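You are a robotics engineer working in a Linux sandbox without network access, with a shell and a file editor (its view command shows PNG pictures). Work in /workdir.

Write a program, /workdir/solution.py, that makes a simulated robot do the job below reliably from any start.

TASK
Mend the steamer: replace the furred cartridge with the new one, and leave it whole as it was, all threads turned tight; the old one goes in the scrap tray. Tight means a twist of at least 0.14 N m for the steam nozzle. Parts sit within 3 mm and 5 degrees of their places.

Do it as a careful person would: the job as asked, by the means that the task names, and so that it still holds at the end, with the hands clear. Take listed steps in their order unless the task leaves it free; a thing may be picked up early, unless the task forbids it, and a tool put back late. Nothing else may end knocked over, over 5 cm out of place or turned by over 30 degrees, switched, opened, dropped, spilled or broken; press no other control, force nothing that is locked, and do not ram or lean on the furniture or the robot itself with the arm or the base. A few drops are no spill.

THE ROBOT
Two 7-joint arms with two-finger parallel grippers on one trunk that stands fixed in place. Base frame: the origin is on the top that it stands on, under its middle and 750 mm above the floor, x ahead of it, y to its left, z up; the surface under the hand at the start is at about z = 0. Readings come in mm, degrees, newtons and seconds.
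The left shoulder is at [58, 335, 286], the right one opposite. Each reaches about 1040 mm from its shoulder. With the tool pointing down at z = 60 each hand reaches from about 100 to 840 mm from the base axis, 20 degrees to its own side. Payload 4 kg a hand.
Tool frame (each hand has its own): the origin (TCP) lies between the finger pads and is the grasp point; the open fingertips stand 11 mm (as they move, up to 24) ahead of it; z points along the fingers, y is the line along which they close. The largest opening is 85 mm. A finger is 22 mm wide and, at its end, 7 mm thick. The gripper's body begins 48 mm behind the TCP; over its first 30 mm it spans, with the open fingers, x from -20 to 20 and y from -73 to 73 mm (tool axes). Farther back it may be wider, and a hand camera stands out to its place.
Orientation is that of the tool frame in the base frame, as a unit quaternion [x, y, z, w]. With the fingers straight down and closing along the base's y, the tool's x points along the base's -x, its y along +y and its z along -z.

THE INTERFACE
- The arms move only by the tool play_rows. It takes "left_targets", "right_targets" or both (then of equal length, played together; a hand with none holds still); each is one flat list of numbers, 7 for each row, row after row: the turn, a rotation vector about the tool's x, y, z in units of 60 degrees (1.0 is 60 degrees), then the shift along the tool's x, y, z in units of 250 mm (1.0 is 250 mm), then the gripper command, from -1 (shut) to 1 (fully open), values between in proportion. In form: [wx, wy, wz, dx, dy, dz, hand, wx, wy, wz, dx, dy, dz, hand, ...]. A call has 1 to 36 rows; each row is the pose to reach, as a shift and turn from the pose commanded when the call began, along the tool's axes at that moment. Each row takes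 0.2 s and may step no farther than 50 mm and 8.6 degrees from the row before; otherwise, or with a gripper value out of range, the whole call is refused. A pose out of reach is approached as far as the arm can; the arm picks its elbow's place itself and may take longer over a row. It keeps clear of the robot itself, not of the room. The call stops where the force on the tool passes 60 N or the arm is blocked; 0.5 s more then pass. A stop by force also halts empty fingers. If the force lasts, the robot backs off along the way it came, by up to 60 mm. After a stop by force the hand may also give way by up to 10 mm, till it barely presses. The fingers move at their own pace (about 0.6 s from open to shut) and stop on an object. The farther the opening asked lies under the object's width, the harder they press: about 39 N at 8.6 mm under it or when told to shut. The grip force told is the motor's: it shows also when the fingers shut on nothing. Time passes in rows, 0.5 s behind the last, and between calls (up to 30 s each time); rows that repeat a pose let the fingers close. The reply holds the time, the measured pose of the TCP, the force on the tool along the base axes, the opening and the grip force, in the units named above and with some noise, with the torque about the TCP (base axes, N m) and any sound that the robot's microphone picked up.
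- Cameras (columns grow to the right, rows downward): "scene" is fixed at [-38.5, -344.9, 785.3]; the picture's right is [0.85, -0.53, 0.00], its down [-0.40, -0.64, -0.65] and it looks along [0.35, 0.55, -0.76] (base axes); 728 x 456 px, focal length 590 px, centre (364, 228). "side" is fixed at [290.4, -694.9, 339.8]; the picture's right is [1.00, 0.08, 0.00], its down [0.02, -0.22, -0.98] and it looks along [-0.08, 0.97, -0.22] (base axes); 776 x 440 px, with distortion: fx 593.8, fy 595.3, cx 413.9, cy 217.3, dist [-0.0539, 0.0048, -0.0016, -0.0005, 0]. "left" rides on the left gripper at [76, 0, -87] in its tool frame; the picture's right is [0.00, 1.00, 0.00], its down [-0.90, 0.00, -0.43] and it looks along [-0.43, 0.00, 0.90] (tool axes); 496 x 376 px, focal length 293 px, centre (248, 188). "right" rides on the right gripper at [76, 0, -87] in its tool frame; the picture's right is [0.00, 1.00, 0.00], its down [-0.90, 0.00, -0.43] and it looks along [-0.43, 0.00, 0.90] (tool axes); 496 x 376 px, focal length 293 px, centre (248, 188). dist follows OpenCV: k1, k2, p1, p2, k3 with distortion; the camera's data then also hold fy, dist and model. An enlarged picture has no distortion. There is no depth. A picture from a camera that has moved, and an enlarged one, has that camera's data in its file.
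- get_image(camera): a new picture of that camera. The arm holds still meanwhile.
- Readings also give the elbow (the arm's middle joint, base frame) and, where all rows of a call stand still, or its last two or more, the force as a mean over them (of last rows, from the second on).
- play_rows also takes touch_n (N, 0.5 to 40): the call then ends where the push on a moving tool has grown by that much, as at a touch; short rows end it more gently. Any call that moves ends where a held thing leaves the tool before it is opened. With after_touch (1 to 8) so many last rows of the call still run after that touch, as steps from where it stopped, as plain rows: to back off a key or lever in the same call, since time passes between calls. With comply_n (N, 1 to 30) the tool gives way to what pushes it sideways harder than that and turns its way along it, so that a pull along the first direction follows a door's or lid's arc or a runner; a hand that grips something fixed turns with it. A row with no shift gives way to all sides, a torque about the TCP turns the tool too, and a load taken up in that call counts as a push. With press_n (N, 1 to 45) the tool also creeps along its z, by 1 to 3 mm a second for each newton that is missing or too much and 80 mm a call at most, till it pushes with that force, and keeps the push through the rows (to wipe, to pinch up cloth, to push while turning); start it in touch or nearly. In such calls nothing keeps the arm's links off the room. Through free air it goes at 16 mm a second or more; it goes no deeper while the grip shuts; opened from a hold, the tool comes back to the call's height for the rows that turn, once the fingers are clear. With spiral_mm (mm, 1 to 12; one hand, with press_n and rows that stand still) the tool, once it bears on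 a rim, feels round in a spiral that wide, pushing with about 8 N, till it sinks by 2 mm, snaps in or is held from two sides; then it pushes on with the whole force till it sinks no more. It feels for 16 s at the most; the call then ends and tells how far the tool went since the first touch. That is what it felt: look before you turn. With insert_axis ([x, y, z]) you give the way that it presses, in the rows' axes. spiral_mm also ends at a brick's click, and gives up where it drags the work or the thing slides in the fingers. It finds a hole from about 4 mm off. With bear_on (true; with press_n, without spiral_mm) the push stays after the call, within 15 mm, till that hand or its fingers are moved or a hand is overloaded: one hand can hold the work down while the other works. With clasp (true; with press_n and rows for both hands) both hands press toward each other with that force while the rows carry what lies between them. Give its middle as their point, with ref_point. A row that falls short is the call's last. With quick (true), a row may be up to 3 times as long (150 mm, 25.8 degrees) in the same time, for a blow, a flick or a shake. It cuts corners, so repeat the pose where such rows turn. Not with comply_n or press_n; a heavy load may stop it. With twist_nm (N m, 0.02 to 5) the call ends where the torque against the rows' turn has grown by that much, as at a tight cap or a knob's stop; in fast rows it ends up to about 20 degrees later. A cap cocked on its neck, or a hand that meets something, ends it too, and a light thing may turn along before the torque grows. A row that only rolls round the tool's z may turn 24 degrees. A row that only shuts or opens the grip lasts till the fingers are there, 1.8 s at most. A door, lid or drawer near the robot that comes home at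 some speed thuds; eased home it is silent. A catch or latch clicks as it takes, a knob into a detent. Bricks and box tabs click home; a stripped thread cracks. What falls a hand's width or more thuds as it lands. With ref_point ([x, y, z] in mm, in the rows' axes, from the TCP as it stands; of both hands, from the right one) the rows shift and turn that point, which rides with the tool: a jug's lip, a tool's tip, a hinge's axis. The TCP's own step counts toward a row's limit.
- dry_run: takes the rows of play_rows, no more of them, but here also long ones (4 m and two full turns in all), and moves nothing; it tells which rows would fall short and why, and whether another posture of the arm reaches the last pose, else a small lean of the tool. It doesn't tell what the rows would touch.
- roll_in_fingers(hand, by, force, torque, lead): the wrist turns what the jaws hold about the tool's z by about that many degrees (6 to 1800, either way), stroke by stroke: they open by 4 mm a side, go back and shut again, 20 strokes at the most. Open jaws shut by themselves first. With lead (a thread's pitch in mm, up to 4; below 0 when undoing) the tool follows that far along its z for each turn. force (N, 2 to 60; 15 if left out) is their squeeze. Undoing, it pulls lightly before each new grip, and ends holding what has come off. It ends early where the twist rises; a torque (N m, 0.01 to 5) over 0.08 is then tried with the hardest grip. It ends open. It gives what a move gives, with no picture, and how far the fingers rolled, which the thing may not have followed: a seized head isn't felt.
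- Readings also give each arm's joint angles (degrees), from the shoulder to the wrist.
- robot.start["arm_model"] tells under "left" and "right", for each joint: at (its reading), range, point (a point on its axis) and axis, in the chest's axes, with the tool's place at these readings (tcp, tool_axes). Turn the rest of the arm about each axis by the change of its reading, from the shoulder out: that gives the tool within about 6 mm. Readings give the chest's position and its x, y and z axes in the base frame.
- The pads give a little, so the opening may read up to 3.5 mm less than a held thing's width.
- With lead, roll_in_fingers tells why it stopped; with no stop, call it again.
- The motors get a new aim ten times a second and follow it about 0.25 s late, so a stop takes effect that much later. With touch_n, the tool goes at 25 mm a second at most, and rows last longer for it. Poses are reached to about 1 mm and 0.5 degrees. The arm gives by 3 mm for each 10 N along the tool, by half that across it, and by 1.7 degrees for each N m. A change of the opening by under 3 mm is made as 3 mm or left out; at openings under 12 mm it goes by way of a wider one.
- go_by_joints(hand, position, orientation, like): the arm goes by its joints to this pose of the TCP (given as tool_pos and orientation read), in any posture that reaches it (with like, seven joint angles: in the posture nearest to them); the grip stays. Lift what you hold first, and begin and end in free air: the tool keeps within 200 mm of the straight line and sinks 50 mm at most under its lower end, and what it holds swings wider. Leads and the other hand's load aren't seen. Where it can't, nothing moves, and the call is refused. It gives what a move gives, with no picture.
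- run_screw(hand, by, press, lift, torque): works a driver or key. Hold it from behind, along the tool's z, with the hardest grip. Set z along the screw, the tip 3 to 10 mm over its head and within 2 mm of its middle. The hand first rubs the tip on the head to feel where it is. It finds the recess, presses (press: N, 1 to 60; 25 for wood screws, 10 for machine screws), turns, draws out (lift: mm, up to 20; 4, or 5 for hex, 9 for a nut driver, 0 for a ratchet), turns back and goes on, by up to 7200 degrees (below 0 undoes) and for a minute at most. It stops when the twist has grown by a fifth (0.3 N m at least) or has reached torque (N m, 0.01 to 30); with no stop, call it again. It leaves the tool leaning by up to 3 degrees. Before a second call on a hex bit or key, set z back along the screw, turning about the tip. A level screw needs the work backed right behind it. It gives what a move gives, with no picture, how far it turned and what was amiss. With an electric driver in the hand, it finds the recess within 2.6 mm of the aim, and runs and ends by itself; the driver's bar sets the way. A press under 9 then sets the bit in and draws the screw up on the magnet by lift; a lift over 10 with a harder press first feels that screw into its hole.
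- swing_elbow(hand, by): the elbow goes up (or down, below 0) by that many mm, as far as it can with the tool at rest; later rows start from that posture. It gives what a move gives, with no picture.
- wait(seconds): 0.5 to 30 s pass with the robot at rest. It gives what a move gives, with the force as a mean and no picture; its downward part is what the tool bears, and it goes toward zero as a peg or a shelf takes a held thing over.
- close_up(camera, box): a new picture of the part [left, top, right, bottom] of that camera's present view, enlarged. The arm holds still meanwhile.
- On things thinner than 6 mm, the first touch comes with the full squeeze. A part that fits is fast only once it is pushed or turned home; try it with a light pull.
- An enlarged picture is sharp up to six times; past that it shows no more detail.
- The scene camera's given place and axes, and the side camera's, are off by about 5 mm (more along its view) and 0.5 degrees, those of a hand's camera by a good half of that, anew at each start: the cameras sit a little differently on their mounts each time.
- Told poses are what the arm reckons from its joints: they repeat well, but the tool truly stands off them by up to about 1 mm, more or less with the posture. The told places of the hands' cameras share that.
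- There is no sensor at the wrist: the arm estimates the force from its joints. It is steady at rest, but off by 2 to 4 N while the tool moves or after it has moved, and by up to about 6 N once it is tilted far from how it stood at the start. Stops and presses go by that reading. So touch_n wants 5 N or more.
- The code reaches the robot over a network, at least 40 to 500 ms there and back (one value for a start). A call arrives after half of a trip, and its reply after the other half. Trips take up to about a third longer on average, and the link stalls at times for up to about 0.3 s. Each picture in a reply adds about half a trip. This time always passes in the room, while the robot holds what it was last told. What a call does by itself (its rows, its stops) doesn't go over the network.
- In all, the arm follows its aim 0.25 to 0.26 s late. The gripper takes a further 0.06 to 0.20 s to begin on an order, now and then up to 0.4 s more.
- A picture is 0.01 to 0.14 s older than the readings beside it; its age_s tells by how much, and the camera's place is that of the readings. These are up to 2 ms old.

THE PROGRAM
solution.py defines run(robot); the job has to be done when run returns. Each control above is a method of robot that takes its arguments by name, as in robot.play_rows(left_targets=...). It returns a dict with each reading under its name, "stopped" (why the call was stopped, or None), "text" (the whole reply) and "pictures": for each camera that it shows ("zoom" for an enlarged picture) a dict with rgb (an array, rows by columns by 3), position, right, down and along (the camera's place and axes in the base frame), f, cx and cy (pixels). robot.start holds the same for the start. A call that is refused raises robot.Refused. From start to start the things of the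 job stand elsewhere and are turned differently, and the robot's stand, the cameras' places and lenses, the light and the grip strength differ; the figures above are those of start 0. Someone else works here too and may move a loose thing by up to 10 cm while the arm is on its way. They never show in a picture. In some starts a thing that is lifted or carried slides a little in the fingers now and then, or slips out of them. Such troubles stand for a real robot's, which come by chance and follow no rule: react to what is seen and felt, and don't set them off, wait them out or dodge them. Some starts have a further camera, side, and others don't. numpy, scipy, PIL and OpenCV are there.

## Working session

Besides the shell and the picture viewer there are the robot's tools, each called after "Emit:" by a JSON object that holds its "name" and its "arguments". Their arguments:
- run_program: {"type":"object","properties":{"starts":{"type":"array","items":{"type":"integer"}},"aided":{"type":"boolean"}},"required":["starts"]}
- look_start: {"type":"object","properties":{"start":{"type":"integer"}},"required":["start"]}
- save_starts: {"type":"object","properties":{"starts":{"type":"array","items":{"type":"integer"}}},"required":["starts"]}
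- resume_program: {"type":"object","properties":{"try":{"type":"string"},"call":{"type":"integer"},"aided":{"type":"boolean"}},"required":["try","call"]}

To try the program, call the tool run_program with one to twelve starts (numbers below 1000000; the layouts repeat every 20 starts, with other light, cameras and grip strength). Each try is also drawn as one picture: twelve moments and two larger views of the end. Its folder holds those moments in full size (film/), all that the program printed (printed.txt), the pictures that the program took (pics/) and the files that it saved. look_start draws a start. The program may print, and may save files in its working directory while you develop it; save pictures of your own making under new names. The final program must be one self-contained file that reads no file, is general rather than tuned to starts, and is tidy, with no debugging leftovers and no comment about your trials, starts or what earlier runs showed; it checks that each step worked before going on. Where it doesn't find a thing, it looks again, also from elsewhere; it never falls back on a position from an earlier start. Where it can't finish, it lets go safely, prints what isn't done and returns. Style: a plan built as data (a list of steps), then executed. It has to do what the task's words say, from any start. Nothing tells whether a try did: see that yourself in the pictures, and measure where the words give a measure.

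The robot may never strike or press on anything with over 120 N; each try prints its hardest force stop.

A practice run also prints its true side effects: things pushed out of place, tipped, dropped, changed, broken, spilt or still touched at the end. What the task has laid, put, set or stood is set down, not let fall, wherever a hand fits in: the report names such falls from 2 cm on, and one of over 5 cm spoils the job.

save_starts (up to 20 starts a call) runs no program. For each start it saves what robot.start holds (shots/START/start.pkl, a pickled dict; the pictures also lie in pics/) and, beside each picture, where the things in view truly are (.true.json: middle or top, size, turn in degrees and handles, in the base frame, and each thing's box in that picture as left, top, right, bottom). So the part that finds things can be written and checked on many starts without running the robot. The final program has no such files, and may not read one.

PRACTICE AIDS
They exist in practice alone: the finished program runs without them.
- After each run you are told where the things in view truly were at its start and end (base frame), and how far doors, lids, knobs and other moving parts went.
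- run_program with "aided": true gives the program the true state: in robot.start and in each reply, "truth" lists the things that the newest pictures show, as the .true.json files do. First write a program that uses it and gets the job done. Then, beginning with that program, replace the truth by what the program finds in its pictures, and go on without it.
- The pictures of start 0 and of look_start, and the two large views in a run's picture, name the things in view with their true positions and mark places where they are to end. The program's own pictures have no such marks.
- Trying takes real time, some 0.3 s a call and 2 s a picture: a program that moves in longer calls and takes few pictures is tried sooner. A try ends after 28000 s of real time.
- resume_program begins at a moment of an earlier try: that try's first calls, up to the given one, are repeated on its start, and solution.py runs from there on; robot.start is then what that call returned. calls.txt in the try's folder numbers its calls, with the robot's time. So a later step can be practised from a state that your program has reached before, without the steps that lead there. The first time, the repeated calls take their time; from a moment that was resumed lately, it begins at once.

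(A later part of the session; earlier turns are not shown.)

```bash
cd /workdir; cat dev/p1_geometry.py dev/p2_view.py
```

```text
"""Mends the steamer: dome off, nozzle off, cartridge changed, nozzle tight, dome on.

Lengths are in mm, angles in degrees, forces in N and torques in N m.
"""

import itertools
import re
from collections import namedtuple

import cv2
import numpy as np
from scipy import ndimage
from scipy.optimize import least_squares
from scipy.spatial import cKDTree
from scipy.spatial.transform import Rotation

# ---------------------------------------------------------------- geometry

UP = np.array([0.0, 0.0, 1.0])


def unit(vector):
    return np.asarray(vector, float) / max(np.linalg.norm(vector), 1e-12)


def wrapped(angle):
    return (angle + 180) % 360 - 180


def turn(vector):
    """The rotation matrix of a rotation vector."""
    return Rotation.from_rotvec(np.asarray(vector, float), degrees=True).as_matrix()


def turn_between(axes, other):
    """The rotation vector, in the first axes, that leads to the other axes."""
    return Rotation.from_matrix(axes.T @ other).as_rotvec(degrees=True)


def angle_between(a, b):
    return float(np.degrees(np.arccos(np.clip(unit(a) @ unit(b), -1, 1))))


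def swing(a, b):
    """The shortest rotation vector that takes one direction to another."""
    return unit(np.cross(a, b)) * angle_between(a, b)


def level(bearing):
    """The level direction with this bearing."""
    return turn(bearing * UP)[:, 0]


def bearing_of(direction):
    return float(np.degrees(np.arctan2(direction[1], direction[0])))


def tool_axes(yaw, lean=(0, 0, 0)):
    """Fingers down and then leant; at yaw 0 the camera is on the side of the robot."""
    return turn(lean) @ turn(yaw * UP) @ np.diag([-1.0, 1.0, -1.0])


def yaw_and_lean(axes):
    lean = swing(-UP, axes[:, 2])
    return bearing_of(turn(-lean) @ -axes[:, 0]), lean


def axes_round(axis):
    """Right-handed axes whose third one is the given direction."""
    side = unit(np.cross([0, 1, 0] if abs(axis[1]) < 0.9 else [1, 0, 0], axis))
    return np.column_stack([side, np.cross(axis, side), axis])


def at_height(point, z):
    return np.array([point[0], point[1], z], float)


def apart(a, b):
    """The distance of two points as seen from above."""
    return float(np.hypot(a[0] - b[0], a[1] - b[1]))


def circles(rings, count=72):
    """Points on circles round the z axis, each given by its radius and height."""
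    angles = np.linspace(0, 2 * np.pi, count, endpoint=False)
    return np.vstack([np.column_stack([r * np.cos(angles), r * np.sin(angles), [h] * count])
                      for r, h in rings])


def corners(box):
    return np.array(list(itertools.product(*np.transpose(box))))


class Pose:
    """Where a round part is: the middle of its foot and the way its top points."""

    def __init__(self, foot, axis=UP):
        self.foot, self.axis = np.array(foot, float), unit(axis)

    @property
    def tilt(self):
        return angle_between(self.axis, UP)

    def at(self, height):
        return self.foot + height * self.axis

    def place(self, points):
        """Points of the part's own frame, where they are with the part in this pose."""
        return self.foot + points @ axes_round(self.axis).T

    def moved(self, position, axes):
        return Pose(position + axes @ self.foot, axes @ self.axis)

    def seen_from(self, position, axes):
        return Pose(axes.T @ (self.foot - position), axes.T @ self.axis)

    def flipped(self, length):
        return Pose(self.at(length), -self.axis)


# ---------------------------------------------------------------- pictures

class View:
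    """A picture, its camera, and the colour measures that tell the parts apart."""

    def __init__(self, picture, mount):
        self.rgb = cv2.GaussianBlur(picture["rgb"].astype(np.float32), (0, 0), 0.9)
        self.told_position = np.array(picture["position"], float)
        told = np.column_stack([picture["right"], picture["down"], picture["along"]])
        self.told_axes = Rotation.from_matrix(told).as_matrix()
        self.focal = float(picture["f"])
        self.centre = np.array([picture["cx"], picture["cy"]], float) - 0.5
        self.size = np.array(self.rgb.shape[1::-1])
        self.blocked = np.zeros(self.rgb.shape[:2], np.uint8)
        self.known_dots = {}
        red, green, blue = np.moveaxis(self.rgb, -1, 0)
        total = red + green + blue + 24
        self.measures = {"dark": -0.5 * np.log(total),
                         "blue": (blue - red) / total,
                         "yellow": (np.minimum(red, green) - blue) / total,
                         "red": (red - np.maximum(green, blue)) / total}
        self.correct(mount)

    def correct(self, mount):
        """Applies the shift and turn by which the camera sits off its told place."""
        self.position = self.told_position + self.told_axes @ mount[:3]
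        self.axes = self.told_axes @ turn(mount[3:])

    def project(self, points):
        local = (np.asarray(points) - self.position) @ self.axes
        return self.centre + self.focal * local[..., :2] / np.maximum(local[..., 2:], 1.0)

    def on_level(self, pixels, z):
        flat = (np.asarray(pixels, float) - self.centre) / self.focal
        ray = np.concatenate([flat, np.ones_like(flat[..., :1])], -1) @ self.axes.T
        return self.position + ray * (z - self.position[2]) / np.minimum(ray[..., 2:], -1e-3)

    def scale(self, point):
        """Pixels to the mm at a point."""
        return self.focal / max(float((point - self.position) @ self.axes[:, 2]), 1.0)

    def hull(self, points):
        """Those points that make up the silhouette of them all, and their pixels."""
        pixels = self.project(points).astype(np.float32)
        order = cv2.convexHull(pixels, returnPoints=False).ravel()
        return points[order], pixels[order]

    def block(self, points):
        """Leaves out of account what the convex body of these points covers."""
        outline = np.clip(self.hull(points)[1], -20000, 20000)
        cv2.fillConvexPoly(self.blocked, np.round(outline).astype(np.int32), 1)

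    def shows(self, points):
        pixels = self.project(points)
        inside = ((pixels >= 4) & (pixels < self.size - 5)).all(-1)
        return inside & (self.sample(self.blocked, pixels, order=0) == 0)

    def dots(self, size):
        """The middles of the spots that are darker than all that lies this far round them."""
        if size not in self.known_dots:
            dark = cv2.GaussianBlur(self.measures["dark"], (0, 0), size / 7)
            ring = cv2.circle(np.zeros((2 * size + 1,) * 2, np.uint8), (size, size), size, 1)
            depth = dark - cv2.dilate(dark, ring) - 0.025
            labels, count = ndimage.label((depth > 0) & (self.blocked == 0))
            middles = ndimage.center_of_mass(depth, labels, range(1, count + 1))
            self.known_dots[size] = np.reshape(middles, (-1, 2))[:, ::-1]
        return self.known_dots[size]

    @staticmethod
    def sample(image, pixels, order=1):
        where = [pixels[..., 1], pixels[..., 0]]
        return ndimage.map_coordinates(image, where, order=order, mode="nearest")


Match = namedtuple("Match", "points normals pixels expected")


class Shape:
    """A convex round body, as (radius, height) rings, and the measure it stands out in."""

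    def __init__(self, measure, contrast, rings):
        self.measure, self.contrast, self.points = measure, contrast, circles(rings)
        self.radius = max(radius for radius, _ in rings)
        self.middle = 0.5 * (rings[0][1] + rings[-1][1])

    def outline(self, view, pose, count=90):
        """Points spread along the silhouette, with its outward normals in the picture."""
        points, pixels = view.hull(pose.place(self.points))
        sides = np.roll(pixels, -1, 0) - pixels
        lengths = np.linalg.norm(sides, axis=1) + 1e-9
        ends = np.cumsum(lengths)
        along = (np.arange(count) + 0.5) / count * ends[-1]
        side = np.searchsorted(ends, along)
        share = (1 - (ends[side] - along) / lengths[side])[:, None]
        spread = points[side] * (1 - share) + np.roll(points, -1, 0)[side] * share
        normals = sides[side][:, ::-1] * [1, -1] / lengths[side, None]
        outward = np.sign(((pixels[side] - pixels.mean(0)) * normals).sum(1))
        return spread, normals * outward[:, None]

    def match(self, view, pose, reach):
        """Pairs points of the silhouette with the edges within reach of them."""
        points, normals = self.outline(view, pose)
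        shown = view.shows(points)
        points, normals = points[shown], normals[shown]
        span = int(np.clip(reach * view.scale(pose.at(self.middle)), 3, 60))
        steps = np.arange(-span - 2, span + 3)
        pixels = view.project(points)
        values = view.sample(view.measures[self.measure],
                             pixels[:, None] + steps[:, None] * normals[:, None])
        drop = 0.5 * (values[:, :-4] + values[:, 1:-3] - values[:, 3:-1] - values[:, 4:])
        drop *= 1 - 0.3 * (steps[2:-2] / span) ** 2
        best = np.clip(drop.argmax(1), 1, 2 * span - 1)
        before, peak, after = (drop[np.arange(len(best)), best + step] for step in (-1, 0, 1))
        shift = best - span + 0.5 * (after - before) / np.maximum(2 * peak - before - after, 1e-6)
        found = (peak > 0.5 * self.contrast) & (peak >= before) & (peak >= after)
        edges = pixels + shift[:, None] * normals
        return Match(points[found], normals[found], edges[found], max(len(points), 30))


class Holes:
    """Circles of small dark holes in a ball round the foot, as (radius, height, number)."""

    def __init__(self, rings, steps=180):
        self.points = circles([ring[:2] for ring in rings], steps)
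        self.shares = np.repeat([ring[2] / steps for ring in rings], steps)

    def match(self, view, pose, reach):
        """Pairs the dots in the picture with the nearest points of the circles."""
        points = pose.place(self.points)
        outward, sight = points - pose.foot, view.position - points
        facing = (outward * sight).sum(1) > 0.25 * np.linalg.norm(
            outward, axis=1) * np.linalg.norm(sight, axis=1)
        shown = facing & view.shows(points)
        scale = view.scale(pose.at(50))
        dots = view.dots(int(np.clip(3.6 * scale + 1.5, 2, 25)))
        if not shown.any():
            return Match(points[:0], dots[:0], dots[:0], 25)
        gaps, nearest = cKDTree(view.project(points[shown])).query(dots)
        near = gaps < (reach + 1) * scale
        points = points[shown][nearest[near]]
        along = view.project(points + 0.01 * np.cross(pose.axis, points - pose.foot))
        along -= view.project(points)
        normals = along[:, ::-1] * [1, -1] / np.linalg.norm(along, axis=1)[:, None]
        return Match(points, normals, dots[near], max(self.shares[shown].sum(), 25))
```

```bash
cd /workdir; cat dev/p3_find.py
```

```text
# ---------------------------------------------------------------- the steamer's parts

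class Part:
    """A part: how it looks, the room it takes, where it is held and where it belongs."""

    def __init__(self, name, shapes, profile, seat_z=0.0, grip_at=0.0, width=0.0,
                 tilts=(90, 55), peek=(40, 0, 0)):
        self.name, self.shapes, self.middle = name, shapes, shapes[0].middle
        self.radius, self.length = np.max(profile, axis=0)
        shares = np.arange(0, len(profile) - 0.9, 1 / 8)
        self.surface = circles(np.column_stack(
            [np.interp(shares, range(len(profile)), column) for column in zip(*profile)]), 48)
        self.seat_z = seat_z        # its foot over the table in the whole steamer
        self.grip_at = grip_at      # the grasp point over its foot
        self.width = width          # between the fingers
        self.tilts = tilts          # how it may lie or lean when it does not stand
        self.peek = np.array(peek)  # where, in tool axes, the camera sees past it when held


PLATE_Z, NECK_Z = 60.0, 72.0
NOZZLE_LOOSE_Z, THREAD_PITCH, THREAD_TURN = 68.5, 3.0, 900.0
TRAY_SIDES, TRAY_RIM_Z, TRAY_FLOOR_Z = (100.0, 120.0), 30.0, 4.0

NECK = Shape("yellow", 0.04, [(22.7, 63), (22.7, 70), (21.6, NECK_Z)])
KNOB = Shape("dark", 0.12, [(15.7, 84.5), (15.7, 85.3), (13.9, 103), (13.1, 105.1), (11, 106)])
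DOME_HOLES = Holes([(38.6, 78.2, 12), (54.3, 69.2, 18), (67.4, 57, 22), (77.2, 40.5, 26)])
NOZZLE_BODY = Shape("dark", 0.08, [(25.8, 0), (27.2, 1.6), (27.2, 39.8), (25.7, 43.2), (5, 45.6)])
NOZZLE_TIP = Shape("yellow", 0.04, [(5, 45.6), (4, 51)])
CARTRIDGE_RINGS = [(15.5, 0), (17, 1.5), (17, 68.5), (15.5, 70)]
CARTRIDGE_PROFILE = [(17, 0), (17, 70), (0, 70)]

BASE = Part("base", [NECK], [(95, 0), (95, 52), (80, PLATE_Z), (23, PLATE_Z), (23, NECK_Z)])
DOME = Part("dome", [KNOB, DOME_HOLES], [(85.5, 0), (77, 41), (54, 70), (16, 86), (14, 106)],
            seat_z=52.0, grip_at=110.0, width=27.0, tilts=(22, 45), peek=(0, 165, 0))
NOZZLE = Part("nozzle", [NOZZLE_BODY, NOZZLE_TIP], [(27.5, 0), (27.5, 43), (4, 51)],
              seat_z=PLATE_Z, grip_at=34.0, width=54.5, tilts=(90, 55, 20))
OLD = Part("old cartridge", [Shape("yellow", 0.04, CARTRIDGE_RINGS)], CARTRIDGE_PROFILE,
           seat_z=27.0, grip_at=70.0, width=34.0)
NEW = Part("new cartridge", [Shape("blue", 0.05, CARTRIDGE_RINGS)], CARTRIDGE_PROFILE,
           seat_z=27.0, grip_at=70.0, width=34.0)


# ---------------------------------------------------------------- finding things

def leeway(shifts, turns=(0, 0, 0), axes=np.eye(3)):
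    """How far a pose may be off along and about each of the axes, as rows for fit."""
    rows = np.diag([*shifts, *turns]) @ np.kron(np.eye(2), axes.T)
    return rows[rows.any(1)]


ON_LEVEL = leeway((20, 20, 0))
UPRIGHT = leeway((20, 20, 20))
ANY_WAY = leeway((20, 20, 20), (20, 20, 20))


def fit(view, shapes, pose, freedom, reaches=(7, 4, 2, 1)):
    """Moves a pose till the shapes lie on what the view shows.

    Returns the pose and its quality: the share of the shapes that the view bears out.
    """
    start, pivot, amounts = pose, shapes[0].middle, np.zeros(len(freedom))

    def posed(values):
        change = values @ freedom
        axis = turn(change[3:]) @ start.axis
        return Pose(start.at(pivot) + change[:3] - pivot * axis, axis)

    def misses(values):
        trial = posed(values)
        moved = trial.foot + (points - pose.foot) @ turn(swing(pose.axis, trial.axis)).T
        return ((view.project(moved) - pixels) * normals).sum(1) / view.scale(pose.at(pivot))

    def cost(values, soft):
        off = misses(values)
        return np.append(np.sign(off) * soft * np.sqrt(np.log1p((off / soft) ** 2)), 0.3 * values)

    for reach in reaches:
        matches = [shape.match(view, pose, reach) for shape in shapes]
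        points, normals, pixels = (np.vstack(column) for column in list(zip(*matches))[:3])
        if len(points) < 15:
            return pose, 0.0
        amounts = least_squares(cost, amounts, args=[0.2 * reach], max_nfev=12, ftol=1e-3).x
        left_over, pose = misses(amounts), posed(amounts)
    borne_out = np.abs(left_over) < max(0.7, 0.8 / view.scale(pose.at(pivot)))
    groups = np.split(borne_out, np.cumsum([len(match.points) for match in matches])[:-1])
    shares = [min(group.sum() / match.expected, 1) for group, match in zip(groups, matches)]
    return pose, float(np.mean(shares) + np.min(shares)) / 2


def best(fits):
    return max(fits, key=lambda entry: entry[1])


def blobs(view, measure, contrast):
    """The convex outlines of the patches that stand out in a measure, at several levels."""
    values = np.where(view.blocked > 0, -np.inf, view.measures[measure])
    lowest, highest = np.percentile(values[view.blocked == 0], [50, 99.95])
    for threshold in np.linspace(lowest + contrast, max(highest, lowest + contrast), 8)[:-1]:
        mask = cv2.morphologyEx((values > threshold).astype(np.uint8), cv2.MORPH_OPEN,
                                np.ones((3, 3), np.uint8))
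        for contour in cv2.findContours(mask, cv2.RETR_LIST, cv2.CHAIN_APPROX_SIMPLE)[0]:
            if cv2.contourArea(contour) > 60:
                yield cv2.convexHull(contour)[:, 0].astype(np.float32)


def guesses(view, part, levels, any_way):
    """Poses of a part, on the given levels, that cover a patch of its colour; best first."""
    shape, scored = part.shapes[0], []
    for blob, z in itertools.product(blobs(view, shape.measure, shape.contrast), levels):
        middle, sides, angle = cv2.minAreaRect(
            view.on_level(blob, z + shape.middle)[:, :2].astype(np.float32))
        if not 1.2 * shape.radius < min(sides) < 3.2 * shape.radius:
            continue
        poses = [Pose(at_height(middle, z))]
        if any_way:
            for bearing, tilt in itertools.product(range(0, 360, 45), np.radians(part.tilts)):
                axis = np.sin(tilt) * level(angle + bearing) + np.cos(tilt) * UP
                height = z + part.radius * np.sin(tilt) + shape.middle * np.cos(tilt)
                centre = view.on_level(view.project(at_height(middle, z + shape.middle)), height)
                poses.append(Pose(centre - shape.middle * axis, axis))
        for pose in poses:
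            model = view.hull(pose.place(shape.points[::4]))[1]
            both = cv2.intersectConvexConvex(blob, model)[0]
            scored.append((both / (cv2.contourArea(blob) + cv2.contourArea(model) - both), pose))
    kept = []
    for overlap, pose in sorted(scored, key=lambda entry: -entry[0]):
        if overlap > 0.55 and not any(np.linalg.norm(pose.foot - other.foot) < 12 for other in kept):
            kept.append(pose)
    return kept


def spot(view, part, levels, any_way):
    """The pose of a part that a close view bears out best, and its quality."""
    found = (None, 0.0)
    for pose in guesses(view, part, levels, any_way)[:40]:
        found = best([found, fit(view, part.shapes, pose, ANY_WAY if any_way else ON_LEVEL)])
        if found[1] > 0.85:
            break
    return found


def stripes_down(view, pose):
    """The new cartridge's pose with its foot at the end that the white stripes are nearer."""
    def blueness(heights):
        points = pose.place(circles([(NEW.radius, height) for height in heights]))
        outward = points - pose.foot - np.outer((points - pose.foot) @ pose.axis, pose.axis)
        sight = view.position - points
        facing = (outward * sight).sum(1) > 0.15 * NEW.radius * np.linalg.norm(sight, axis=1)
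        seen = points[facing & view.shows(points)]
        return view.sample(view.measures["blue"], view.project(seen)).mean() if len(seen) else None

    heights = np.arange(17, 28, 2)
    low, high = blueness(heights), blueness(NEW.length - heights)
    if low is None or high is None:
        return pose.flipped(NEW.length) if pose.axis[2] < 0 else pose
    return pose.flipped(NEW.length) if low > high else pose


def spot_tray(view):
    """The corners of the red tray's rim, or None."""
    best, least = None, 22.0
    for blob in blobs(view, "red", 0.08):
        box = cv2.minAreaRect(view.on_level(blob, TRAY_RIM_Z)[:, :2].astype(np.float32))
        miss = np.abs(np.sort(box[1]) - TRAY_SIDES).max()
        if miss < least:
            best, least = np.array([at_height(xy, TRAY_RIM_Z) for xy in cv2.boxPoints(box)]), miss
    return best


def bare_table(view, places, tolerance):
    """For each place on the table, how far it lies from anything that the view shows there."""
    smooth = np.log(cv2.GaussianBlur(view.rgb, (0, 0), 1.0) + 8)
    slope = np.linalg.norm(np.gradient(smooth, axis=(0, 1)), axis=0).max(-1)
    busy = cv2.dilate((slope > tolerance).astype(np.uint8), np.ones((3, 3), np.uint8))
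    cell, origin = 4.0, np.array([-100.0, -700.0])
    grid = np.zeros((225, 350, 3))
    grid[..., :2] = origin + cell * np.moveaxis(np.indices(grid.shape[:2]), 0, -1)
    bare = view.shows(grid) & (view.sample(busy, view.project(grid), order=0) == 0)
    room = cell * ndimage.distance_transform_edt(bare)
    return view.sample(room, ((places[:, :2] - origin) / cell)[:, ::-1])


def camera_mount(sightings, height):
    """How the camera sits off its told place, from views of one point from several sides.

    Returns that mount, the point, and the most by which a view disagrees with them.
    """
    pixels = [view.project(point) for view, point in sightings]
    middle = at_height(np.mean([point for _, point in sightings], axis=0), height)
    spread = np.array([2, 2, 3, 0.3, 0.3, 0.3, 30, 30])

    def misses(values):
        point, parts = middle + at_height(values[6:], 0), []
        for (view, _), pixel in zip(sightings, pixels):
            view.correct(values[:6])
            parts.append((view.project(point) - pixel) / view.scale(point))
        return np.concatenate(parts)

    values = least_squares(lambda v: np.append(misses(v) / 0.15, v / spread), np.zeros(8)).x
    return values[:6], middle + at_height(values[6:], 0), np.abs(misses(values)).max()
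```

```bash
cd /workdir; cat dev/p4_arm.py; cat dev/devtail.py
```

```text
# ---------------------------------------------------------------- the arms

FULL_OPENING = 85.0
TOUCH = 10.0
HAND_BODY = np.array([[[-20, -73, -100], [20, 73, -48]],      # links
                      [[-46, -46, -320], [46, 46, -95]],      # wrist
                      [[40, -25, -120], [107, 25, -76]],      # camera
                      [[-62, -20, -120], [-38, 20, -78]],     # box opposite the camera
                      [[40, -30, -200], [85, 30, -160]]], float)


class Trouble(Exception):
    """Something is not as it should be; the step begins afresh."""


def fingertips(opening):
    """How far the fingertips stand ahead of the grasp point."""
    return np.interp(opening, [0, 34, 54, FULL_OPENING], [24, 22.7, 19.6, 11])


def finger_boxes(opening):
    """The fingers as boxes in the tool frame, each a lowest and a highest corner."""
    half, tip = opening / 2, fingertips(opening)
    finger = np.array([[[-11, half, tip - 16], [11, half + 8, tip]],
                       [[-12, half, tip - 46], [12, half + 14, tip - 16]],
                       [[-20, half, tip - 75], [20, half + 33, tip - 46]]])
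    return np.concatenate([finger, np.sort(finger * [1, -1, 1], axis=1)])


def clearance(position, axes, opening, points):
    """How near a hand in this pose comes to the points or the table."""
    boxes = np.concatenate([finger_boxes(opening), HAND_BODY])
    local = (points[np.linalg.norm(points - position, axis=1) < 330] - position) @ axes
    gaps = np.maximum(np.maximum(boxes[:, :1] - local, local - boxes[:, 1:]), 0)
    lowest = position[2] + (boxes * axes[2]).min(1).sum(1).min()
    return min(np.linalg.norm(gaps, axis=-1).min(initial=100.0), 2 * (lowest - 4))


class Link:
    """The robot, its latest readings and the sounds that it has heard."""

    def __init__(self, robot):
        self.robot, self.reading, self.sounds = robot, robot.start, []

    def call(self, control, **arguments):
        try:
            reply = getattr(self.robot, control)(**arguments)
        except self.robot.Refused as refusal:
            raise Trouble(f"{control} was refused: {refusal}") from refusal
        if "left_tool_pos" in reply:
            self.reading = reply
        self.sounds += re.findall(r"heard: (.*)", reply["text"])
        return reply


class Arm:
    """One arm: the pose it was last told, its camera and what it holds."""

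    def __init__(self, link, name):
        self.link, self.name, self.side = link, name, 1 if name == "left" else -1
        joints = np.array(link.robot.start["arm_model"][name]["point"])
        self.shoulder = joints[1] + link.reading["chest position"]
        self.position, self.axes = self.measured()
        self.readings = 1   # how many readings the told pose is reckoned from
        self.opening = FULL_OPENING
        self.held, self.hold = None, None
        self.mount, self.calibrated = np.zeros(6), False
        self.plain = View(link.robot.start["pictures"][name], self.mount)
        self.camera_at = self.axes.T @ (self.plain.position - self.position)
        self.camera_axes = self.axes.T @ self.plain.axes

    def read(self, name):
        return np.array(self.link.reading[f"{self.name}_{name}"], float)

    def measured(self):
        return self.read("tool_pos"), Rotation.from_quat(self.read("orientation")).as_matrix()

    def easy_yaw(self, position):
        """The yaw at which the last joint is in the middle of its range."""
        return bearing_of(position - self.shoulder) + 180

    def hang(self, axes):
        """How far the fingers, or what they hold, reach below the grasp point."""
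        points = [corners(box) for box in (*finger_boxes(0), *finger_boxes(85), *HAND_BODY)]
        if self.held:
            points.append(self.hold.place(self.held.surface))
        return -(np.vstack(points) @ axes[2]).min()

    def path(self, start, position, axes, step, turn_step):
        """Poses from a start to a pose, turning the way that the last joint has room for."""
        (yaw, lean), (end_yaw, end_lean) = yaw_and_lean(start[1]), yaw_and_lean(axes)
        change = wrapped(end_yaw - yaw)
        roll = change - self.side * self.read("joint angles")[6] - wrapped(
            self.easy_yaw(position) - self.easy_yaw(self.position))
        if abs(roll) > 180 and abs(change) > 0.1:
            change -= 360 * np.sign(roll)
        count = int(1 + max(np.linalg.norm(position - start[0]) / step,
                            (abs(change) + np.linalg.norm(end_lean - lean)) / turn_step) - 1e-6)
        return [(start[0] + share * (position - start[0]),
                 tool_axes(yaw + share * change, lean + share * (end_lean - lean)))
                for share in np.linspace(0, 1, max(count, 1) + 1)[1:]]

    def rows(self, poses):
        rows, last = [], np.zeros(3)
        for position, axes in poses:
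            vector = turn_between(self.axes, axes)
            if vector @ last < 0 and np.linalg.norm(last) > 90:
                vector -= 360 * unit(vector)
            shift = self.axes.T @ (position - self.position)
            rows += [*vector / 60, *shift / 250, 2 * self.opening / FULL_OPENING - 1]
            last = vector
        return {f"{self.name}_targets": [float(value) for value in rows]}

    def reaches(self, position, axes, back=60):
        """Whether the arm can come to a pose along the tool's own axis."""
        poses = self.path((self.position, self.axes), position - back * axes[:, 2], axes, 80, 30)
        return "fall short" not in self.link.call(
            "dry_run", **self.rows(poses + [(position, axes)]))["text"]

    def play(self, poses, **options):
        """Plays the poses as rows. Returns False if a touch or a twist ended them early."""
        size = 36 if np.linalg.norm(turn_between(self.axes, poses[0][1])) < 4.5 else 21
        for first in range(0, len(poses), size):
            chunk = poses[first:first + size]
            reply = self.link.call("play_rows", **self.rows(chunk), **options)
            self.position, self.axes = chunk[-1]
            position, axes = self.measured()
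            loaded = np.linalg.norm(self.read("contact_force")) > 8
            short = (np.linalg.norm(position - self.position) > (12 if loaded else 3)
                     or np.linalg.norm(turn_between(self.axes, axes)) > 3)
            if reply["stopped"] or short or "press_n" in options:
                self.position, self.axes, self.readings = position, axes, 1
            elif len(chunk) > 2 and not loaded and (self.opening or self.held):
                self.readings = min(self.readings + 1, 6)
                self.position = self.position + (position - self.position) / self.readings
                self.axes = self.axes @ turn(turn_between(self.axes, axes) / self.readings)
            if self.held and self.read("grip_width") < self.held.width - 8:
                part, self.held = self.held, None
                raise Trouble(f"the {part.name} has slipped out of the fingers")
            if reply["stopped"] and not options:
                raise Trouble(f"the {self.name} arm was stopped: {reply['stopped']}")
            if reply["stopped"] or (short and "press_n" not in options):
                return False
        return True

    def move(self, position, axes=None, step=30.0, **options):
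        axes = self.axes if axes is None else axes
        poses = self.path((self.position, self.axes), position, axes, step, 8.0)
        return self.play(poses, **options)

    def feel(self, position, force=TOUCH, step=5.0):
        """Goes straight to a place unless it meets something. Returns whether it got there.

        The force reading drifts, so a touch counts only if it comes again at once.
        """
        while not self.move(position, step=step, touch_n=force):
            touched = self.position
            probe = touched + unit(position - touched) * min(7, np.linalg.norm(position - touched))
            if not self.move(probe, step=1.0, touch_n=force):
                return False
        return True

    def roll(self, angle, rise=0.0, step=22.0, **options):
        """Turns the tool about its own axis, anticlockwise as seen from behind it."""
        shares = np.linspace(0, 1, int(np.ceil(abs(angle) / step)) + 1)[1:]
        return self.play([(self.position - share * rise * self.axes[:, 2],
                           self.axes @ turn(-share * angle * UP)) for share in shares], **options)

    def grip(self, opening):
        self.opening = opening
        self.play([(self.position, self.axes)])

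    def shut_on(self, part):
        self.grip(0.0)
        width = self.read("grip_width")
        if abs(width - part.width) > 5:
            raise Trouble(f"the fingers shut to {width:.0f} mm, not on the {part.name}")

    def let_go(self, part):
        self.held = None
        self.grip(part.width + 22)

    def look(self, points=None, margin=15.0):
        """A picture from the hand's camera, enlarged round the points if there are any."""
        if points is None:
            picture = self.link.call("get_image", camera=self.name)["pictures"][self.name]
        else:
            box = self.box_round(points, margin)
            picture = self.link.call("close_up", camera=self.name, box=box)["pictures"]["zoom"]
        view = View(picture, self.mount)
        position, axes = self.measured()
        for box in finger_boxes(self.read("grip_width")):
            view.block(position + corners(box + [[-1], [1]]) @ axes.T)
        return view

    def box_round(self, points, margin):
        position, axes = self.measured()
        plain = self.plain
        plain.position, plain.axes = position + axes @ self.camera_at, axes @ self.camera_axes
        pixels = np.clip(plain.project(points), 0, plain.size)
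        span = np.ptp(pixels, axis=0) + 2 * margin * plain.scale(points.mean(0))
        size = plain.size * np.clip((span / plain.size).max(), 1 / 6, 1)
        corner = np.clip((pixels.min(0) + pixels.max(0) - size) / 2, 0, plain.size - size)
        return [int(value) for value in (*corner, *(corner + size))]

    def held_pose(self):
        return self.hold.moved(*self.measured())

    def measure_hold(self):
        """Sees how the held part sits in the fingers, since it may have slid."""
        part, pose = self.held, self.held_pose()
        view = self.look(pose.place(part.surface))
        freedom = leeway((5, 1, 5), (1, 6, 1), self.axes)
        found = fit(view, part.shapes, pose, freedom)
        for slide, slant in itertools.product((0, 8, 16), (0, 8, -8, 18, -18)):
            if found[1] < 0.75:
                rotation = turn(slant * self.axes[:, 1])
                start = pose.moved(self.position - rotation @ self.position, rotation)
                start.foot += slide * self.axes[:, 2]
                found = best([found, fit(view, part.shapes, start, freedom)])
        if found[1] > 0.4:
            self.hold = found[0].seen_from(*self.measured())



# ======== development wrapper
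import pickle as _pk, traceback as _tb, sys as _sys
np.set_printoptions(precision=2, suppress=True, linewidth=220)
_truth = {}
def LOG(*a):
    with open("log.txt", "a") as f: f.write(" ".join(map(str, a)) + "\n")
_rec = []
_call = Link.call
def _where():
    names = []
    f = _sys._getframe(2)
    while f and f.f_code.co_name not in ("attempt", "run"):
        names.append(f.f_code.co_name); f = f.f_back
    return ">".join(n for n in names[::-1] if n not in ("play", "_play", "<lambda>", "act", "move", "look") and not n.startswith("_"))
def _logged(self, control, **kw):
    r = _call(self, control, **kw)
    _rec.append((control, kw, r, _where()))
    for t in r.get("truth") or []:
        if "centre" in t and "size" in t: _truth[t["name"]] = t
    if control == "dry_run": LOG(f"  dry {_where()} {r['text'][:150]}")
    elif control in ("get_image", "close_up"): LOG(f"#{self.robot._n} pic {_where()}")
    elif control != "play_rows": LOG(f"#{self.robot._n} {control} {r['text'][:600]}")
    return r
Link.call = _logged
_play0 = Arm.play
def _play(self, poses, **o):
    try: return _play0(self, poses, **o)
    finally:
        r = self.link.reading; p, R = self.measured(); yaw, lean = yaw_and_lean(R)
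        extra = [x[:200] for x in r["text"].split("\n") if not x.startswith(("left_", "right_", "chest", "time_s", "left joints", "right joints"))]
        LOG(f"#{self.link.robot._n} {_rec[-1][3]} {self.name[0]} t={r['time_s']} p={p} e={p - poses[-1][0]} y={yaw:.0f} l={lean[:2]} F={self.read('contact_force')} Tz={self.read('wrist_torque')[2]} w={self.read('grip_width')} q7={self.read('joint angles')[6]:.0f} {o or ''} {extra or ''}")
Arm.play = _play
_TN = {DOME: "steam dome", NOZZLE: "steam nozzle", OLD: "furred cartridge", NEW: "new cartridge", BASE: "cap steamer"}
def _tr(part):
    t = _truth.get(_TN[part])
    return f"TRUE c={t['centre']} tilt={t['tilt']} yaw={t['yaw']}" if t else ""
_fit0 = fit
_q = []
def fit(*a, **k):
    r = _fit0(*a, **k); _q.append(round(r[1], 2)); return r
_sight0 = Job.sight
def _sight(self, part, guess=None):
    _q.clear(); ok = _sight0(self, part, guess); p = self.poses.get(part)
    LOG("   SIGHT", part.name, ok, len(_q), _q[0], max(_q), *([p.at(part.length / 2), f"tilt={p.tilt:.1f}"] if ok else []), _tr(part)); return ok
Job.sight = _sight
_mh0 = Arm.measure_hold
def _mh(self):
    _q.clear(); b = self.hold; r = _mh0(self); p = self.held_pose()
    LOG("   HOLD", self.held.name, len(_q), max(_q), b.foot, b.axis, "->", self.hold.foot, self.hold.axis, p.at(self.held.length / 2), f"tilt={p.tilt:.1f}", _tr(self.held)); return r
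Arm.measure_hold = _mh
_cm0 = camera_mount
def camera_mount(s, h):
    r = _cm0(s, h); LOG("   MOUNT", *r, _q[-4:], _tr(BASE)); return r
_sp0 = Job.standing_proud
def _sp(self, part):
    r = _sp0(self, part); LOG("   PROUD", r, _q[-4:], _tr(part)); return r
Job.standing_proud = _sp
_att0 = attempt
def attempt(name, action, *a):
    LOG("=====", name)
    def act(*a):
        try: action(*a)
        except Trouble as t: LOG("!!!!! TROUBLE", t); raise
    return _att0(name, act, *a)
_run0 = run
def run(robot):
    try: _run0(robot)
    except Exception: print(_tb.format_exc()[-700:]); LOG(_tb.format_exc())
    finally: _pk.dump((robot.start, _rec), open("rec.pkl", "wb"))
```

```bash
cd /workdir; sed -n 1,420p dev/p5_job.py
```

```text
# ---------------------------------------------------------------- the job

HOVER = 70.0
STROKE = 176.0
SURE = 0.55
TIGHT = 0.45
REST = np.array([330.0, 620.0, 380.0])
MEETINGS = [np.array([380.0, 110.0, 215.0]), np.array([330.0, 100.0, 260.0])]
LOOKOUTS = [(np.array([x, y, z], float), tool_axes(yaw, turn(yaw * UP) @ [0, pitch, 0]))
            for x, y, z, yaw, pitch in [(335, 20, 415, 0, 22), (300, 165, 350, 0, 20),
                                        (340, -170, 380, -15, 20), (250, 100, 340, -180, 10),
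                                        (280, -150, 340, -180, 10)]]


class Job:
    """What is known of the table, and the steps that work on it."""

    def __init__(self, robot):
        self.link = Link(robot)
        self.arm, self.idle = Arm(self.link, "right"), Arm(self.link, "left")
        self.poses = {}     # of the parts that are in no hand, as last seen
        self.mounted = [BASE, OLD, NOZZLE, DOME]
        self.tray = None
        self.overviews = []
        self.spoilt = []    # places where the hand or a part has met something unforeseen

    # ---- moving among the things

    def obstacles(self, without=None):
        points = [pose.place(part.surface) for part, pose in self.poses.items()
                  if part is not without]
        if self.tray is not None:
            for start, end in zip(self.tray, np.roll(self.tray, 1, axis=0)):
                points += [np.linspace(start, end, 30) - drop * UP for drop in (0, 10, 20)]
        column = circles([(48, z) for z in range(0, 260, 12)], 32)
        points += [at_height(arm.shoulder, 0) + column for arm in (self.arm, self.idle)]
        return np.vstack(points)

    def safe_height(self, *all_axes):
        top = max([110, *(pose.place(part.surface)[:, 2].max() for part, pose in self.poses.items())])
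        return top + 14 + max(self.arm.hang(axes) for axes in (*all_axes, tool_axes(0)))

    def rise(self, *all_axes):
        arm = self.arm
        height = self.safe_height(arm.axes, *all_axes)
        if arm.position[2] < height - 4:
            arm.move(at_height(arm.position, height), step=15)

    def travel(self, position, axes):
        """Goes up, across over everything, and down to a pose."""
        arm = self.arm
        height = self.safe_height(arm.axes, axes)
        if apart(position, arm.position) > 8 or np.linalg.norm(turn_between(arm.axes, axes)) > 8:
            self.rise(axes)
            arm.move(at_height(position, max(height, position[2])), axes, step=25)
        elif position[2] < arm.position[2]:
            arm.move(at_height(position, max(position[2], min(height, arm.position[2]))), axes)
        else:
            arm.move(position, axes)
        if apart(position, arm.position) > 12:
            raise Trouble(f"the {arm.name} arm falls short")
        if arm.position[2] > position[2] + 0.5 and not arm.feel(position):
            self.spoilt.append((position, axes))
            raise Trouble("something is in the way")

    def choose(self, options, opening, without=None):
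        """The reachable one of the (cost, position, axes) options that has most room."""
        arm, points, scored = self.arm, self.obstacles(without), []
        for cost, position, axes in options:
            roll = abs(wrapped(yaw_and_lean(axes)[0] - arm.easy_yaw(position)))
            room = clearance(position, axes, opening, points)
            tried = sum(np.linalg.norm(position - place) < 15 and angle_between(axes[:, 1], way[:, 1]) < 25
                        for place, way in self.spoilt)
            if roll < 150 and room > 1:
                scored.append((cost + 0.1 * max(roll - 100, 0) + 15 * tried - min(room, 14),
                               position, axes))
        scored.sort(key=lambda entry: entry[0])
        for _, position, axes in scored[:3] + scored[3::max(1, len(scored) // 12)]:
            if arm.reaches(position, axes):
                return position, axes
        return None

    def yaws(self, position, roll=0.0):
        """Every yaw, with a cost that grows with its distance from the wanted one."""
        wanted = self.arm.easy_yaw(position) + roll
        return [(abs(off) / 60, wanted + off) for off in range(-165, 181, 15)]

    def rest(self, arm):
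        """Takes an arm out to its side, above all things."""
        position = REST * [1, arm.side, 1]
        if arm.position[2] < 320:
            arm.move(at_height(arm.position, 330))
        arm.move(position, tool_axes(arm.easy_yaw(position)))

    def change_arms(self):
        self.rest(self.arm)
        self.arm, self.idle = self.idle, self.arm
        self.straighten()

    def straighten(self):
        """Brings the resting arm at work into the posture with its elbow up."""
        arm = self.arm
        like = [-arm.side * bearing_of(arm.position - arm.shoulder), 10, 0, 85, 0, 85, 0]
        if np.abs(arm.read("joint angles") - like).max() > 90:
            self.link.call("go_by_joints", hand=arm.name, like=like,
                           position=arm.position.tolist(),
                           orientation=Rotation.from_matrix(arm.axes).as_quat().tolist())

    # ---- seeing

    def look(self, points=None, margin=15.0):
        view = self.arm.look(points, margin)
        if self.arm.held:
            view.block(self.arm.held_pose().place(self.arm.held.surface * 1.03))
        return view

    def note(self, part, pose):
        """Keeps a part's pose; a part of the steamer tells where all of it is."""
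        if part not in self.mounted:
            self.poses[part] = pose
            return
        for other in self.mounted:
            z = self.poses[other].foot[2] if other in self.poses else other.seat_z
            self.poses[other] = Pose(at_height(pose.foot, z))

    def levels(self, part):
        if part in self.mounted:
            return [self.poses[part].foot[2] if part in self.poses else part.seat_z]
        return [0.0, PLATE_Z, part.seat_z]

    def sight(self, part, guess=None):
        """Measures a part near a guess, by a close look. Returns whether it is there."""
        guess = guess or self.poses[part]
        loose = part not in self.mounted
        view = self.look(guess.place(NECK.points if part is BASE else part.surface))
        if part is BASE and len(self.mounted) > 1:
            view.block(guess.place(circles([(18.5, NECK_Z), (18.5, 98)])))
        pose, quality = fit(view, part.shapes, guess, ANY_WAY if loose else ON_LEVEL)
        if quality < 0.8:
            levels = [guess.foot[2]] if not loose else self.levels(part)
            pose, quality = best([(pose, quality), spot(view, part, levels, loose)])
        if quality < SURE or not -15 < pose.at(part.middle)[2] < 190:
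            return False
        if part is NEW:
            pose = stripes_down(view, pose)
        elif part is OLD and pose.axis[2] < 0:
            pose = pose.flipped(part.length)
        if loose and pose.tilt < 7 and part is not DOME:
            pose = fit(view, part.shapes, Pose(pose.at(part.middle) - part.middle * UP),
                       UPRIGHT, reaches=(3, 1.5, 1))[0]
        self.note(part, pose)
        return True

    def search(self, found_in, what):
        """Looks from here and then from each lookout, till found_in likes a view."""
        arm = self.arm
        self.rise()
        if found_in(self.look()):
            return
        for position, axes in LOOKOUTS:
            if arm.side > 0:
                mirror = np.diag([1.0, -1.0, 1.0])
                position, axes = mirror @ position, mirror @ axes @ mirror
            arm.move(position, axes)
            if found_in(self.look()):
                return
        raise Trouble(f"the {what} is nowhere to be seen")

    def part_in(self, view, part):
        """Takes a close look at each place where the view may show the part."""
        tried = []
        for guess in guesses(view, part, self.levels(part), part not in self.mounted):
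            pixel = view.project(guess.at(part.middle))
            if len(tried) < 4 and all(np.linalg.norm(pixel - other) > 15 for other in tried):
                tried.append(pixel)
                if self.sight(part, guess):
                    return True
        return False

    def find(self, part):
        self.search(lambda view: self.part_in(view, part), part.name)

    def tray_in(self, view):
        rim = spot_tray(view)
        self.tray = self.tray if rim is None else rim
        return rim is not None

    def landmark(self):
        """The part by which the steamer is best seen as it now is."""
        return next((part for part in (DOME, NOZZLE) if part in self.mounted), BASE)

    def measure_steamer(self):
        """Measures the steamer from close by, looking past what the hand holds."""
        arm, part = self.arm, self.landmark()
        for _ in range(3):
            before = self.poses[BASE].foot
            axes = tool_axes(arm.easy_yaw(before))
            peek = np.zeros(3)
            if arm.held is DOME:
                axes = tool_axes(yaw_and_lean(arm.axes)[0])
            if arm.held:
                peek = axes @ arm.held.peek
                if arm.held is DOME and peek @ (arm.position - before) > 0:
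                    peek = -peek
            self.travel(at_height(before - peek, max(self.safe_height(axes), 165)), axes)
            if not self.sight(part):
                self.find(part)
            elif apart(before, self.poses[BASE].foot) < 15:
                return
        raise Trouble("the steamer does not stay where it was seen")

    def calibrate(self):
        """Finds how the camera sits on the hand, by views of the steamer from opposite sides."""
        arm, part = self.arm, self.landmark()
        arm.grip(FULL_OPENING)
        self.measure_steamer()
        pose, shapes, sightings = self.poses[part], part.shapes[:1], []
        low = self.poses[self.mounted[-1]].at(self.mounted[-1].length)[2] + 18
        yaw = arm.easy_yaw(pose.foot)
        for roll, aside, up in [(-88, 0, HOVER), (-88, 0, 0), (88, 0, 0), (88, 40, HOVER)]:
            axes = tool_axes(yaw + roll)
            arm.move(at_height(pose.foot - aside * axes[:, 0], low + up), axes)
            view = arm.look(pose.place(shapes[0].points))
            seen, quality = fit(view, shapes, pose, ON_LEVEL, reaches=(9, 5, 2.5, 1.2, 1))
            if quality < SURE:
                raise Trouble(f"the {part.name} is no longer in view")
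            sightings.append((view, seen.at(part.middle)))
        mount, middle, miss = camera_mount(sightings, pose.at(part.middle)[2])
        if miss > 1.0:
            raise Trouble("the views of the steamer do not agree")
        arm.mount, arm.calibrated = mount, True
        self.note(part, Pose(middle))

    # ---- taking hold

    def grasps(self, part, pose, roll):
        """The ways to take a part: by its top if it stands, else across it near its foot."""
        if pose.tilt < 35 or part is DOME:
            slants = (0, 18, -18, 33, -33) if part is DOME and pose.tilt > 12 else (0,)
            for (cost, yaw), slant in itertools.product(self.yaws(pose.foot, roll), slants):
                axes = tool_axes(yaw, swing(UP, pose.axis)) @ turn([0, slant, 0])
                cost += abs(slant) / 8 + angle_between(axes[:, 2], -UP) / 10
                yield cost, pose.at(part.grip_at - 12) - (12 + abs(slant) / 9) * axes[:, 2], axes
            return
        across = unit(-UP + pose.axis[2] * pose.axis + 1e-3 * level(0))
        rounds = range(-30, 31, 15) if pose.tilt < 150 else range(0, 360, 30)
        heights = (10,) if part is NOZZLE else (20, 14)
        for about, lean, sign, height, depth in itertools.product(
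                rounds, (0, 15, 30), (1, -1), heights, (12, 9)):
            straight = turn(about * pose.axis) @ across
            closing = unit(np.cross(straight, pose.axis))
            fingers = turn(lean * closing) @ straight
            axes = np.column_stack([np.cross(sign * closing, fingers), sign * closing, fingers])
            cost = (abs(about) + lean) / 10 + (sign < 0) + (heights[0] - height + 12 - depth) / 3
            yield cost, pose.at(height) - depth * fingers, axes

    def line_up(self, part, roll):
        """Brings the open hand to hover over a part. Returns the grasp, in the part's terms."""
        for _ in range(5):
            if part not in self.poses:
                self.find(part)
            before = self.poses[part]
            grasp = self.choose(self.grasps(part, before, roll), part.width + 22, part)
            if grasp is None:
                self.change_arms()
                grasp = self.choose(self.grasps(part, before, roll), part.width + 22, part)
            if grasp is None:
                if part not in self.mounted:
                    del self.poses[part]
                raise Trouble(f"no hand can get at the {part.name}")
            position, axes = grasp
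            self.arm.opening = part.width + 22
            self.travel(position - HOVER * axes[:, 2], axes)
            if not self.sight(self.seen_by(part)):
                self.find(self.seen_by(part))
                continue
            after = self.poses[part]
            if (np.linalg.norm(after.at(part.middle) - before.at(part.middle)) < 9
                    and angle_between(after.axis, before.axis) < 9):
                rotation = turn(swing(before.axis, after.axis))
                return after.foot + rotation @ (position - before.foot), rotation @ axes
        raise Trouble(f"the {part.name} does not stay where it was seen")

    def seen_by(self, part):
        """A cartridge in the steamer is found by the neck round it."""
        return BASE if part in self.mounted and part in (OLD, NEW) else part

    def grasp(self, part, roll=0.0):
        """Shuts a hand on a part where it is."""
        position, axes = self.line_up(part, roll)
        arm, before = self.arm, self.poses[part]
        arm.move(position - HOVER * axes[:, 2], axes)
        if not arm.feel(position):
            self.spoilt.append((position, axes))
            raise Trouble(f"the fingers met something on their way to the {part.name}")
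        if self.sight(self.seen_by(part)):
            shift = at_height(self.poses[part].at(part.grip_at) - before.at(part.grip_at), 0)
            if np.linalg.norm(shift) > 12:
                raise Trouble(f"the {part.name} has been moved")
            if part in self.mounted:
                arm.move(position + shift, axes)
        arm.shut_on(part)

    def take(self, part):
        """From here on the grasped part rides with the hand."""
        arm = self.arm
        arm.held, arm.hold = part, self.poses.pop(part).seen_from(*arm.measured())
        if part in self.mounted:
            self.mounted.remove(part)

    def pick_up(self, part):
        """Leaves a part in the hand at work, held along its axis and clear of all else."""
        if self.arm.held is not part:
            self.grasp(part)
            self.take(part)
            arm = self.arm
            away = unit(UP - arm.axes[:, 2])
            arm.move(arm.position + 16 * away, step=2)
            arm.move(arm.position + 36 * away, step=4)
            self.rise()
        if angle_between(self.arm.hold.axis, -UP) > 45:
            self.hand_over(part)

    def hand_over(self, part):
        """The other hand takes a part, held across, by its top."""
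        giver, taker = self.arm, self.idle
        giver.measure_hold()
        for meeting, bearing in itertools.product(MEETINGS, (90, 120, 60, 145)):
            half = np.radians(angle_between(giver.hold.axis, -UP) / 2)
            across = np.sin(half) * level(taker.side * bearing)
            axes = Rotation.align_vectors([across + np.cos(half) * UP, across - np.cos(half) * UP],
                                          [giver.hold.axis, UP])[0].as_matrix()
            position = meeting * [1, taker.side, 1]
            if giver.reaches(position, axes, back=0) and taker.reaches(
                    *self.end_on(part, giver.hold.moved(position, axes), axes)):
                break
        else:
            raise Trouble("the hands cannot meet")
        self.travel(position, axes)
        position, axes = self.end_on(part, giver.held_pose(), giver.axes)
        taker.opening = part.width + 22
        taker.move(position - HOVER * axes[:, 2], axes)
        giver.measure_hold()
        position, axes = self.end_on(part, giver.held_pose(), giver.axes)
        taker.move(position - 45 * axes[:, 2], axes)
        if not taker.feel(position):
            raise Trouble("the hands met too soon")
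        taker.shut_on(part)
        taker.held, taker.hold = part, giver.held_pose().seen_from(*taker.measured())
        giver.let_go(part)
        self.arm, self.idle = taker, giver
        giver.move(giver.position - 80 * giver.axes[:, 2], step=15)
        self.rest(giver)

    @staticmethod
    def end_on(part, pose, giver_axes):
        """The grasp from the top on a part that the other hand holds near its foot."""
        closing = unit(np.cross(giver_axes[:, 2], pose.axis))
        axes = np.column_stack([np.cross(closing, -pose.axis), closing, -pose.axis])
        return pose.at(max(part.grip_at, part.length - 3)), axes

    # ---- setting down

    def carrying(self, foot, yaw):
        """The tool's pose with the held part upright on its foot."""
        axes = tool_axes(yaw)
        axes = turn(swing(axes @ self.arm.hold.axis, UP)) @ axes
        return foot - axes @ self.arm.hold.foot, axes

    def lower_onto(self, foot, yaw, above=12.0, force=TOUCH):
        """Lowers the held part toward a place. Returns how far short of it the part stands."""
        arm = self.arm
        position, axes = self.carrying(foot, yaw)
        self.travel(position + above * UP, axes)
        arm.feel(position - 8 * UP, force, step=2)
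        return arm.held_pose().foot[2] - foot[2]

    def release(self):
        """Opens the fingers and lifts them clear."""
        arm, part = self.arm, self.arm.held
        self.poses[part] = arm.held_pose()
        arm.let_go(part)
        arm.move(arm.position - HOVER * arm.axes[:, 2], step=15)

    def stand(self, feet):
        """Stands the held part on that one of the (cost, place) pairs which suits best."""
        arm, part = self.arm, self.arm.held
        arm.measure_hold()
        choice = self.choose([(cost + more, *self.carrying(foot, yaw)) for cost, foot in feet
                              for more, yaw in self.yaws(foot)], part.width + 22)
        if choice is None:
            raise Trouble(f"there is no room to set down the {part.name}")
        foot, yaw = arm.hold.moved(*choice).foot, yaw_and_lean(choice[1])[0]
        position, axes = choice
        self.travel(at_height(position, self.safe_height(axes)), axes)
        arm.measure_hold()
        if self.lower_onto(foot, yaw, above=20) > 8:
            self.spoilt.append(choice)
            raise Trouble(f"the {part.name} met something above its place")
        self.release()

    def bare_places(self, part):
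        """(cost, place) pairs on the bare table, near the steamer and out of the way."""
        places = np.array([(x, y, 0.0) for x in range(170, 480, 10) for y in range(-420, 430, 10)])
        reach = np.linalg.norm((places - self.arm.shoulder)[:, :2], axis=1)
        places = places[(reach > 265) & (reach < 620)]
        known = cKDTree(self.obstacles()[:, :2]).query(places[:, :2])[0]
        for other, pose in self.poses.items():
            keep_off = other.radius + (90 if other in (OLD, NEW) else 0)
            known = np.minimum(known, np.linalg.norm((places - pose.foot)[:, :2], axis=1) - keep_off)
        for place, _ in self.spoilt:
            known = np.minimum(known, np.linalg.norm((places - place)[:, :2], axis=1) + 10)
        for tolerance in (0.03, 0.045, 0.07):
            seen = np.max([bare_table(view, places, tolerance) for view in self.overviews], axis=0)
            room = np.minimum(seen + 8, known) - part.radius
            cost = np.linalg.norm(places - self.poses[BASE].foot, axis=1) - 2 * np.minimum(room, 45)
            order = [index for index in np.argsort(cost) if room[index] > 18]
            if order:
                return [((cost[index] - cost.min()) / 20, places[index]) for index in order[:40:8]]
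```

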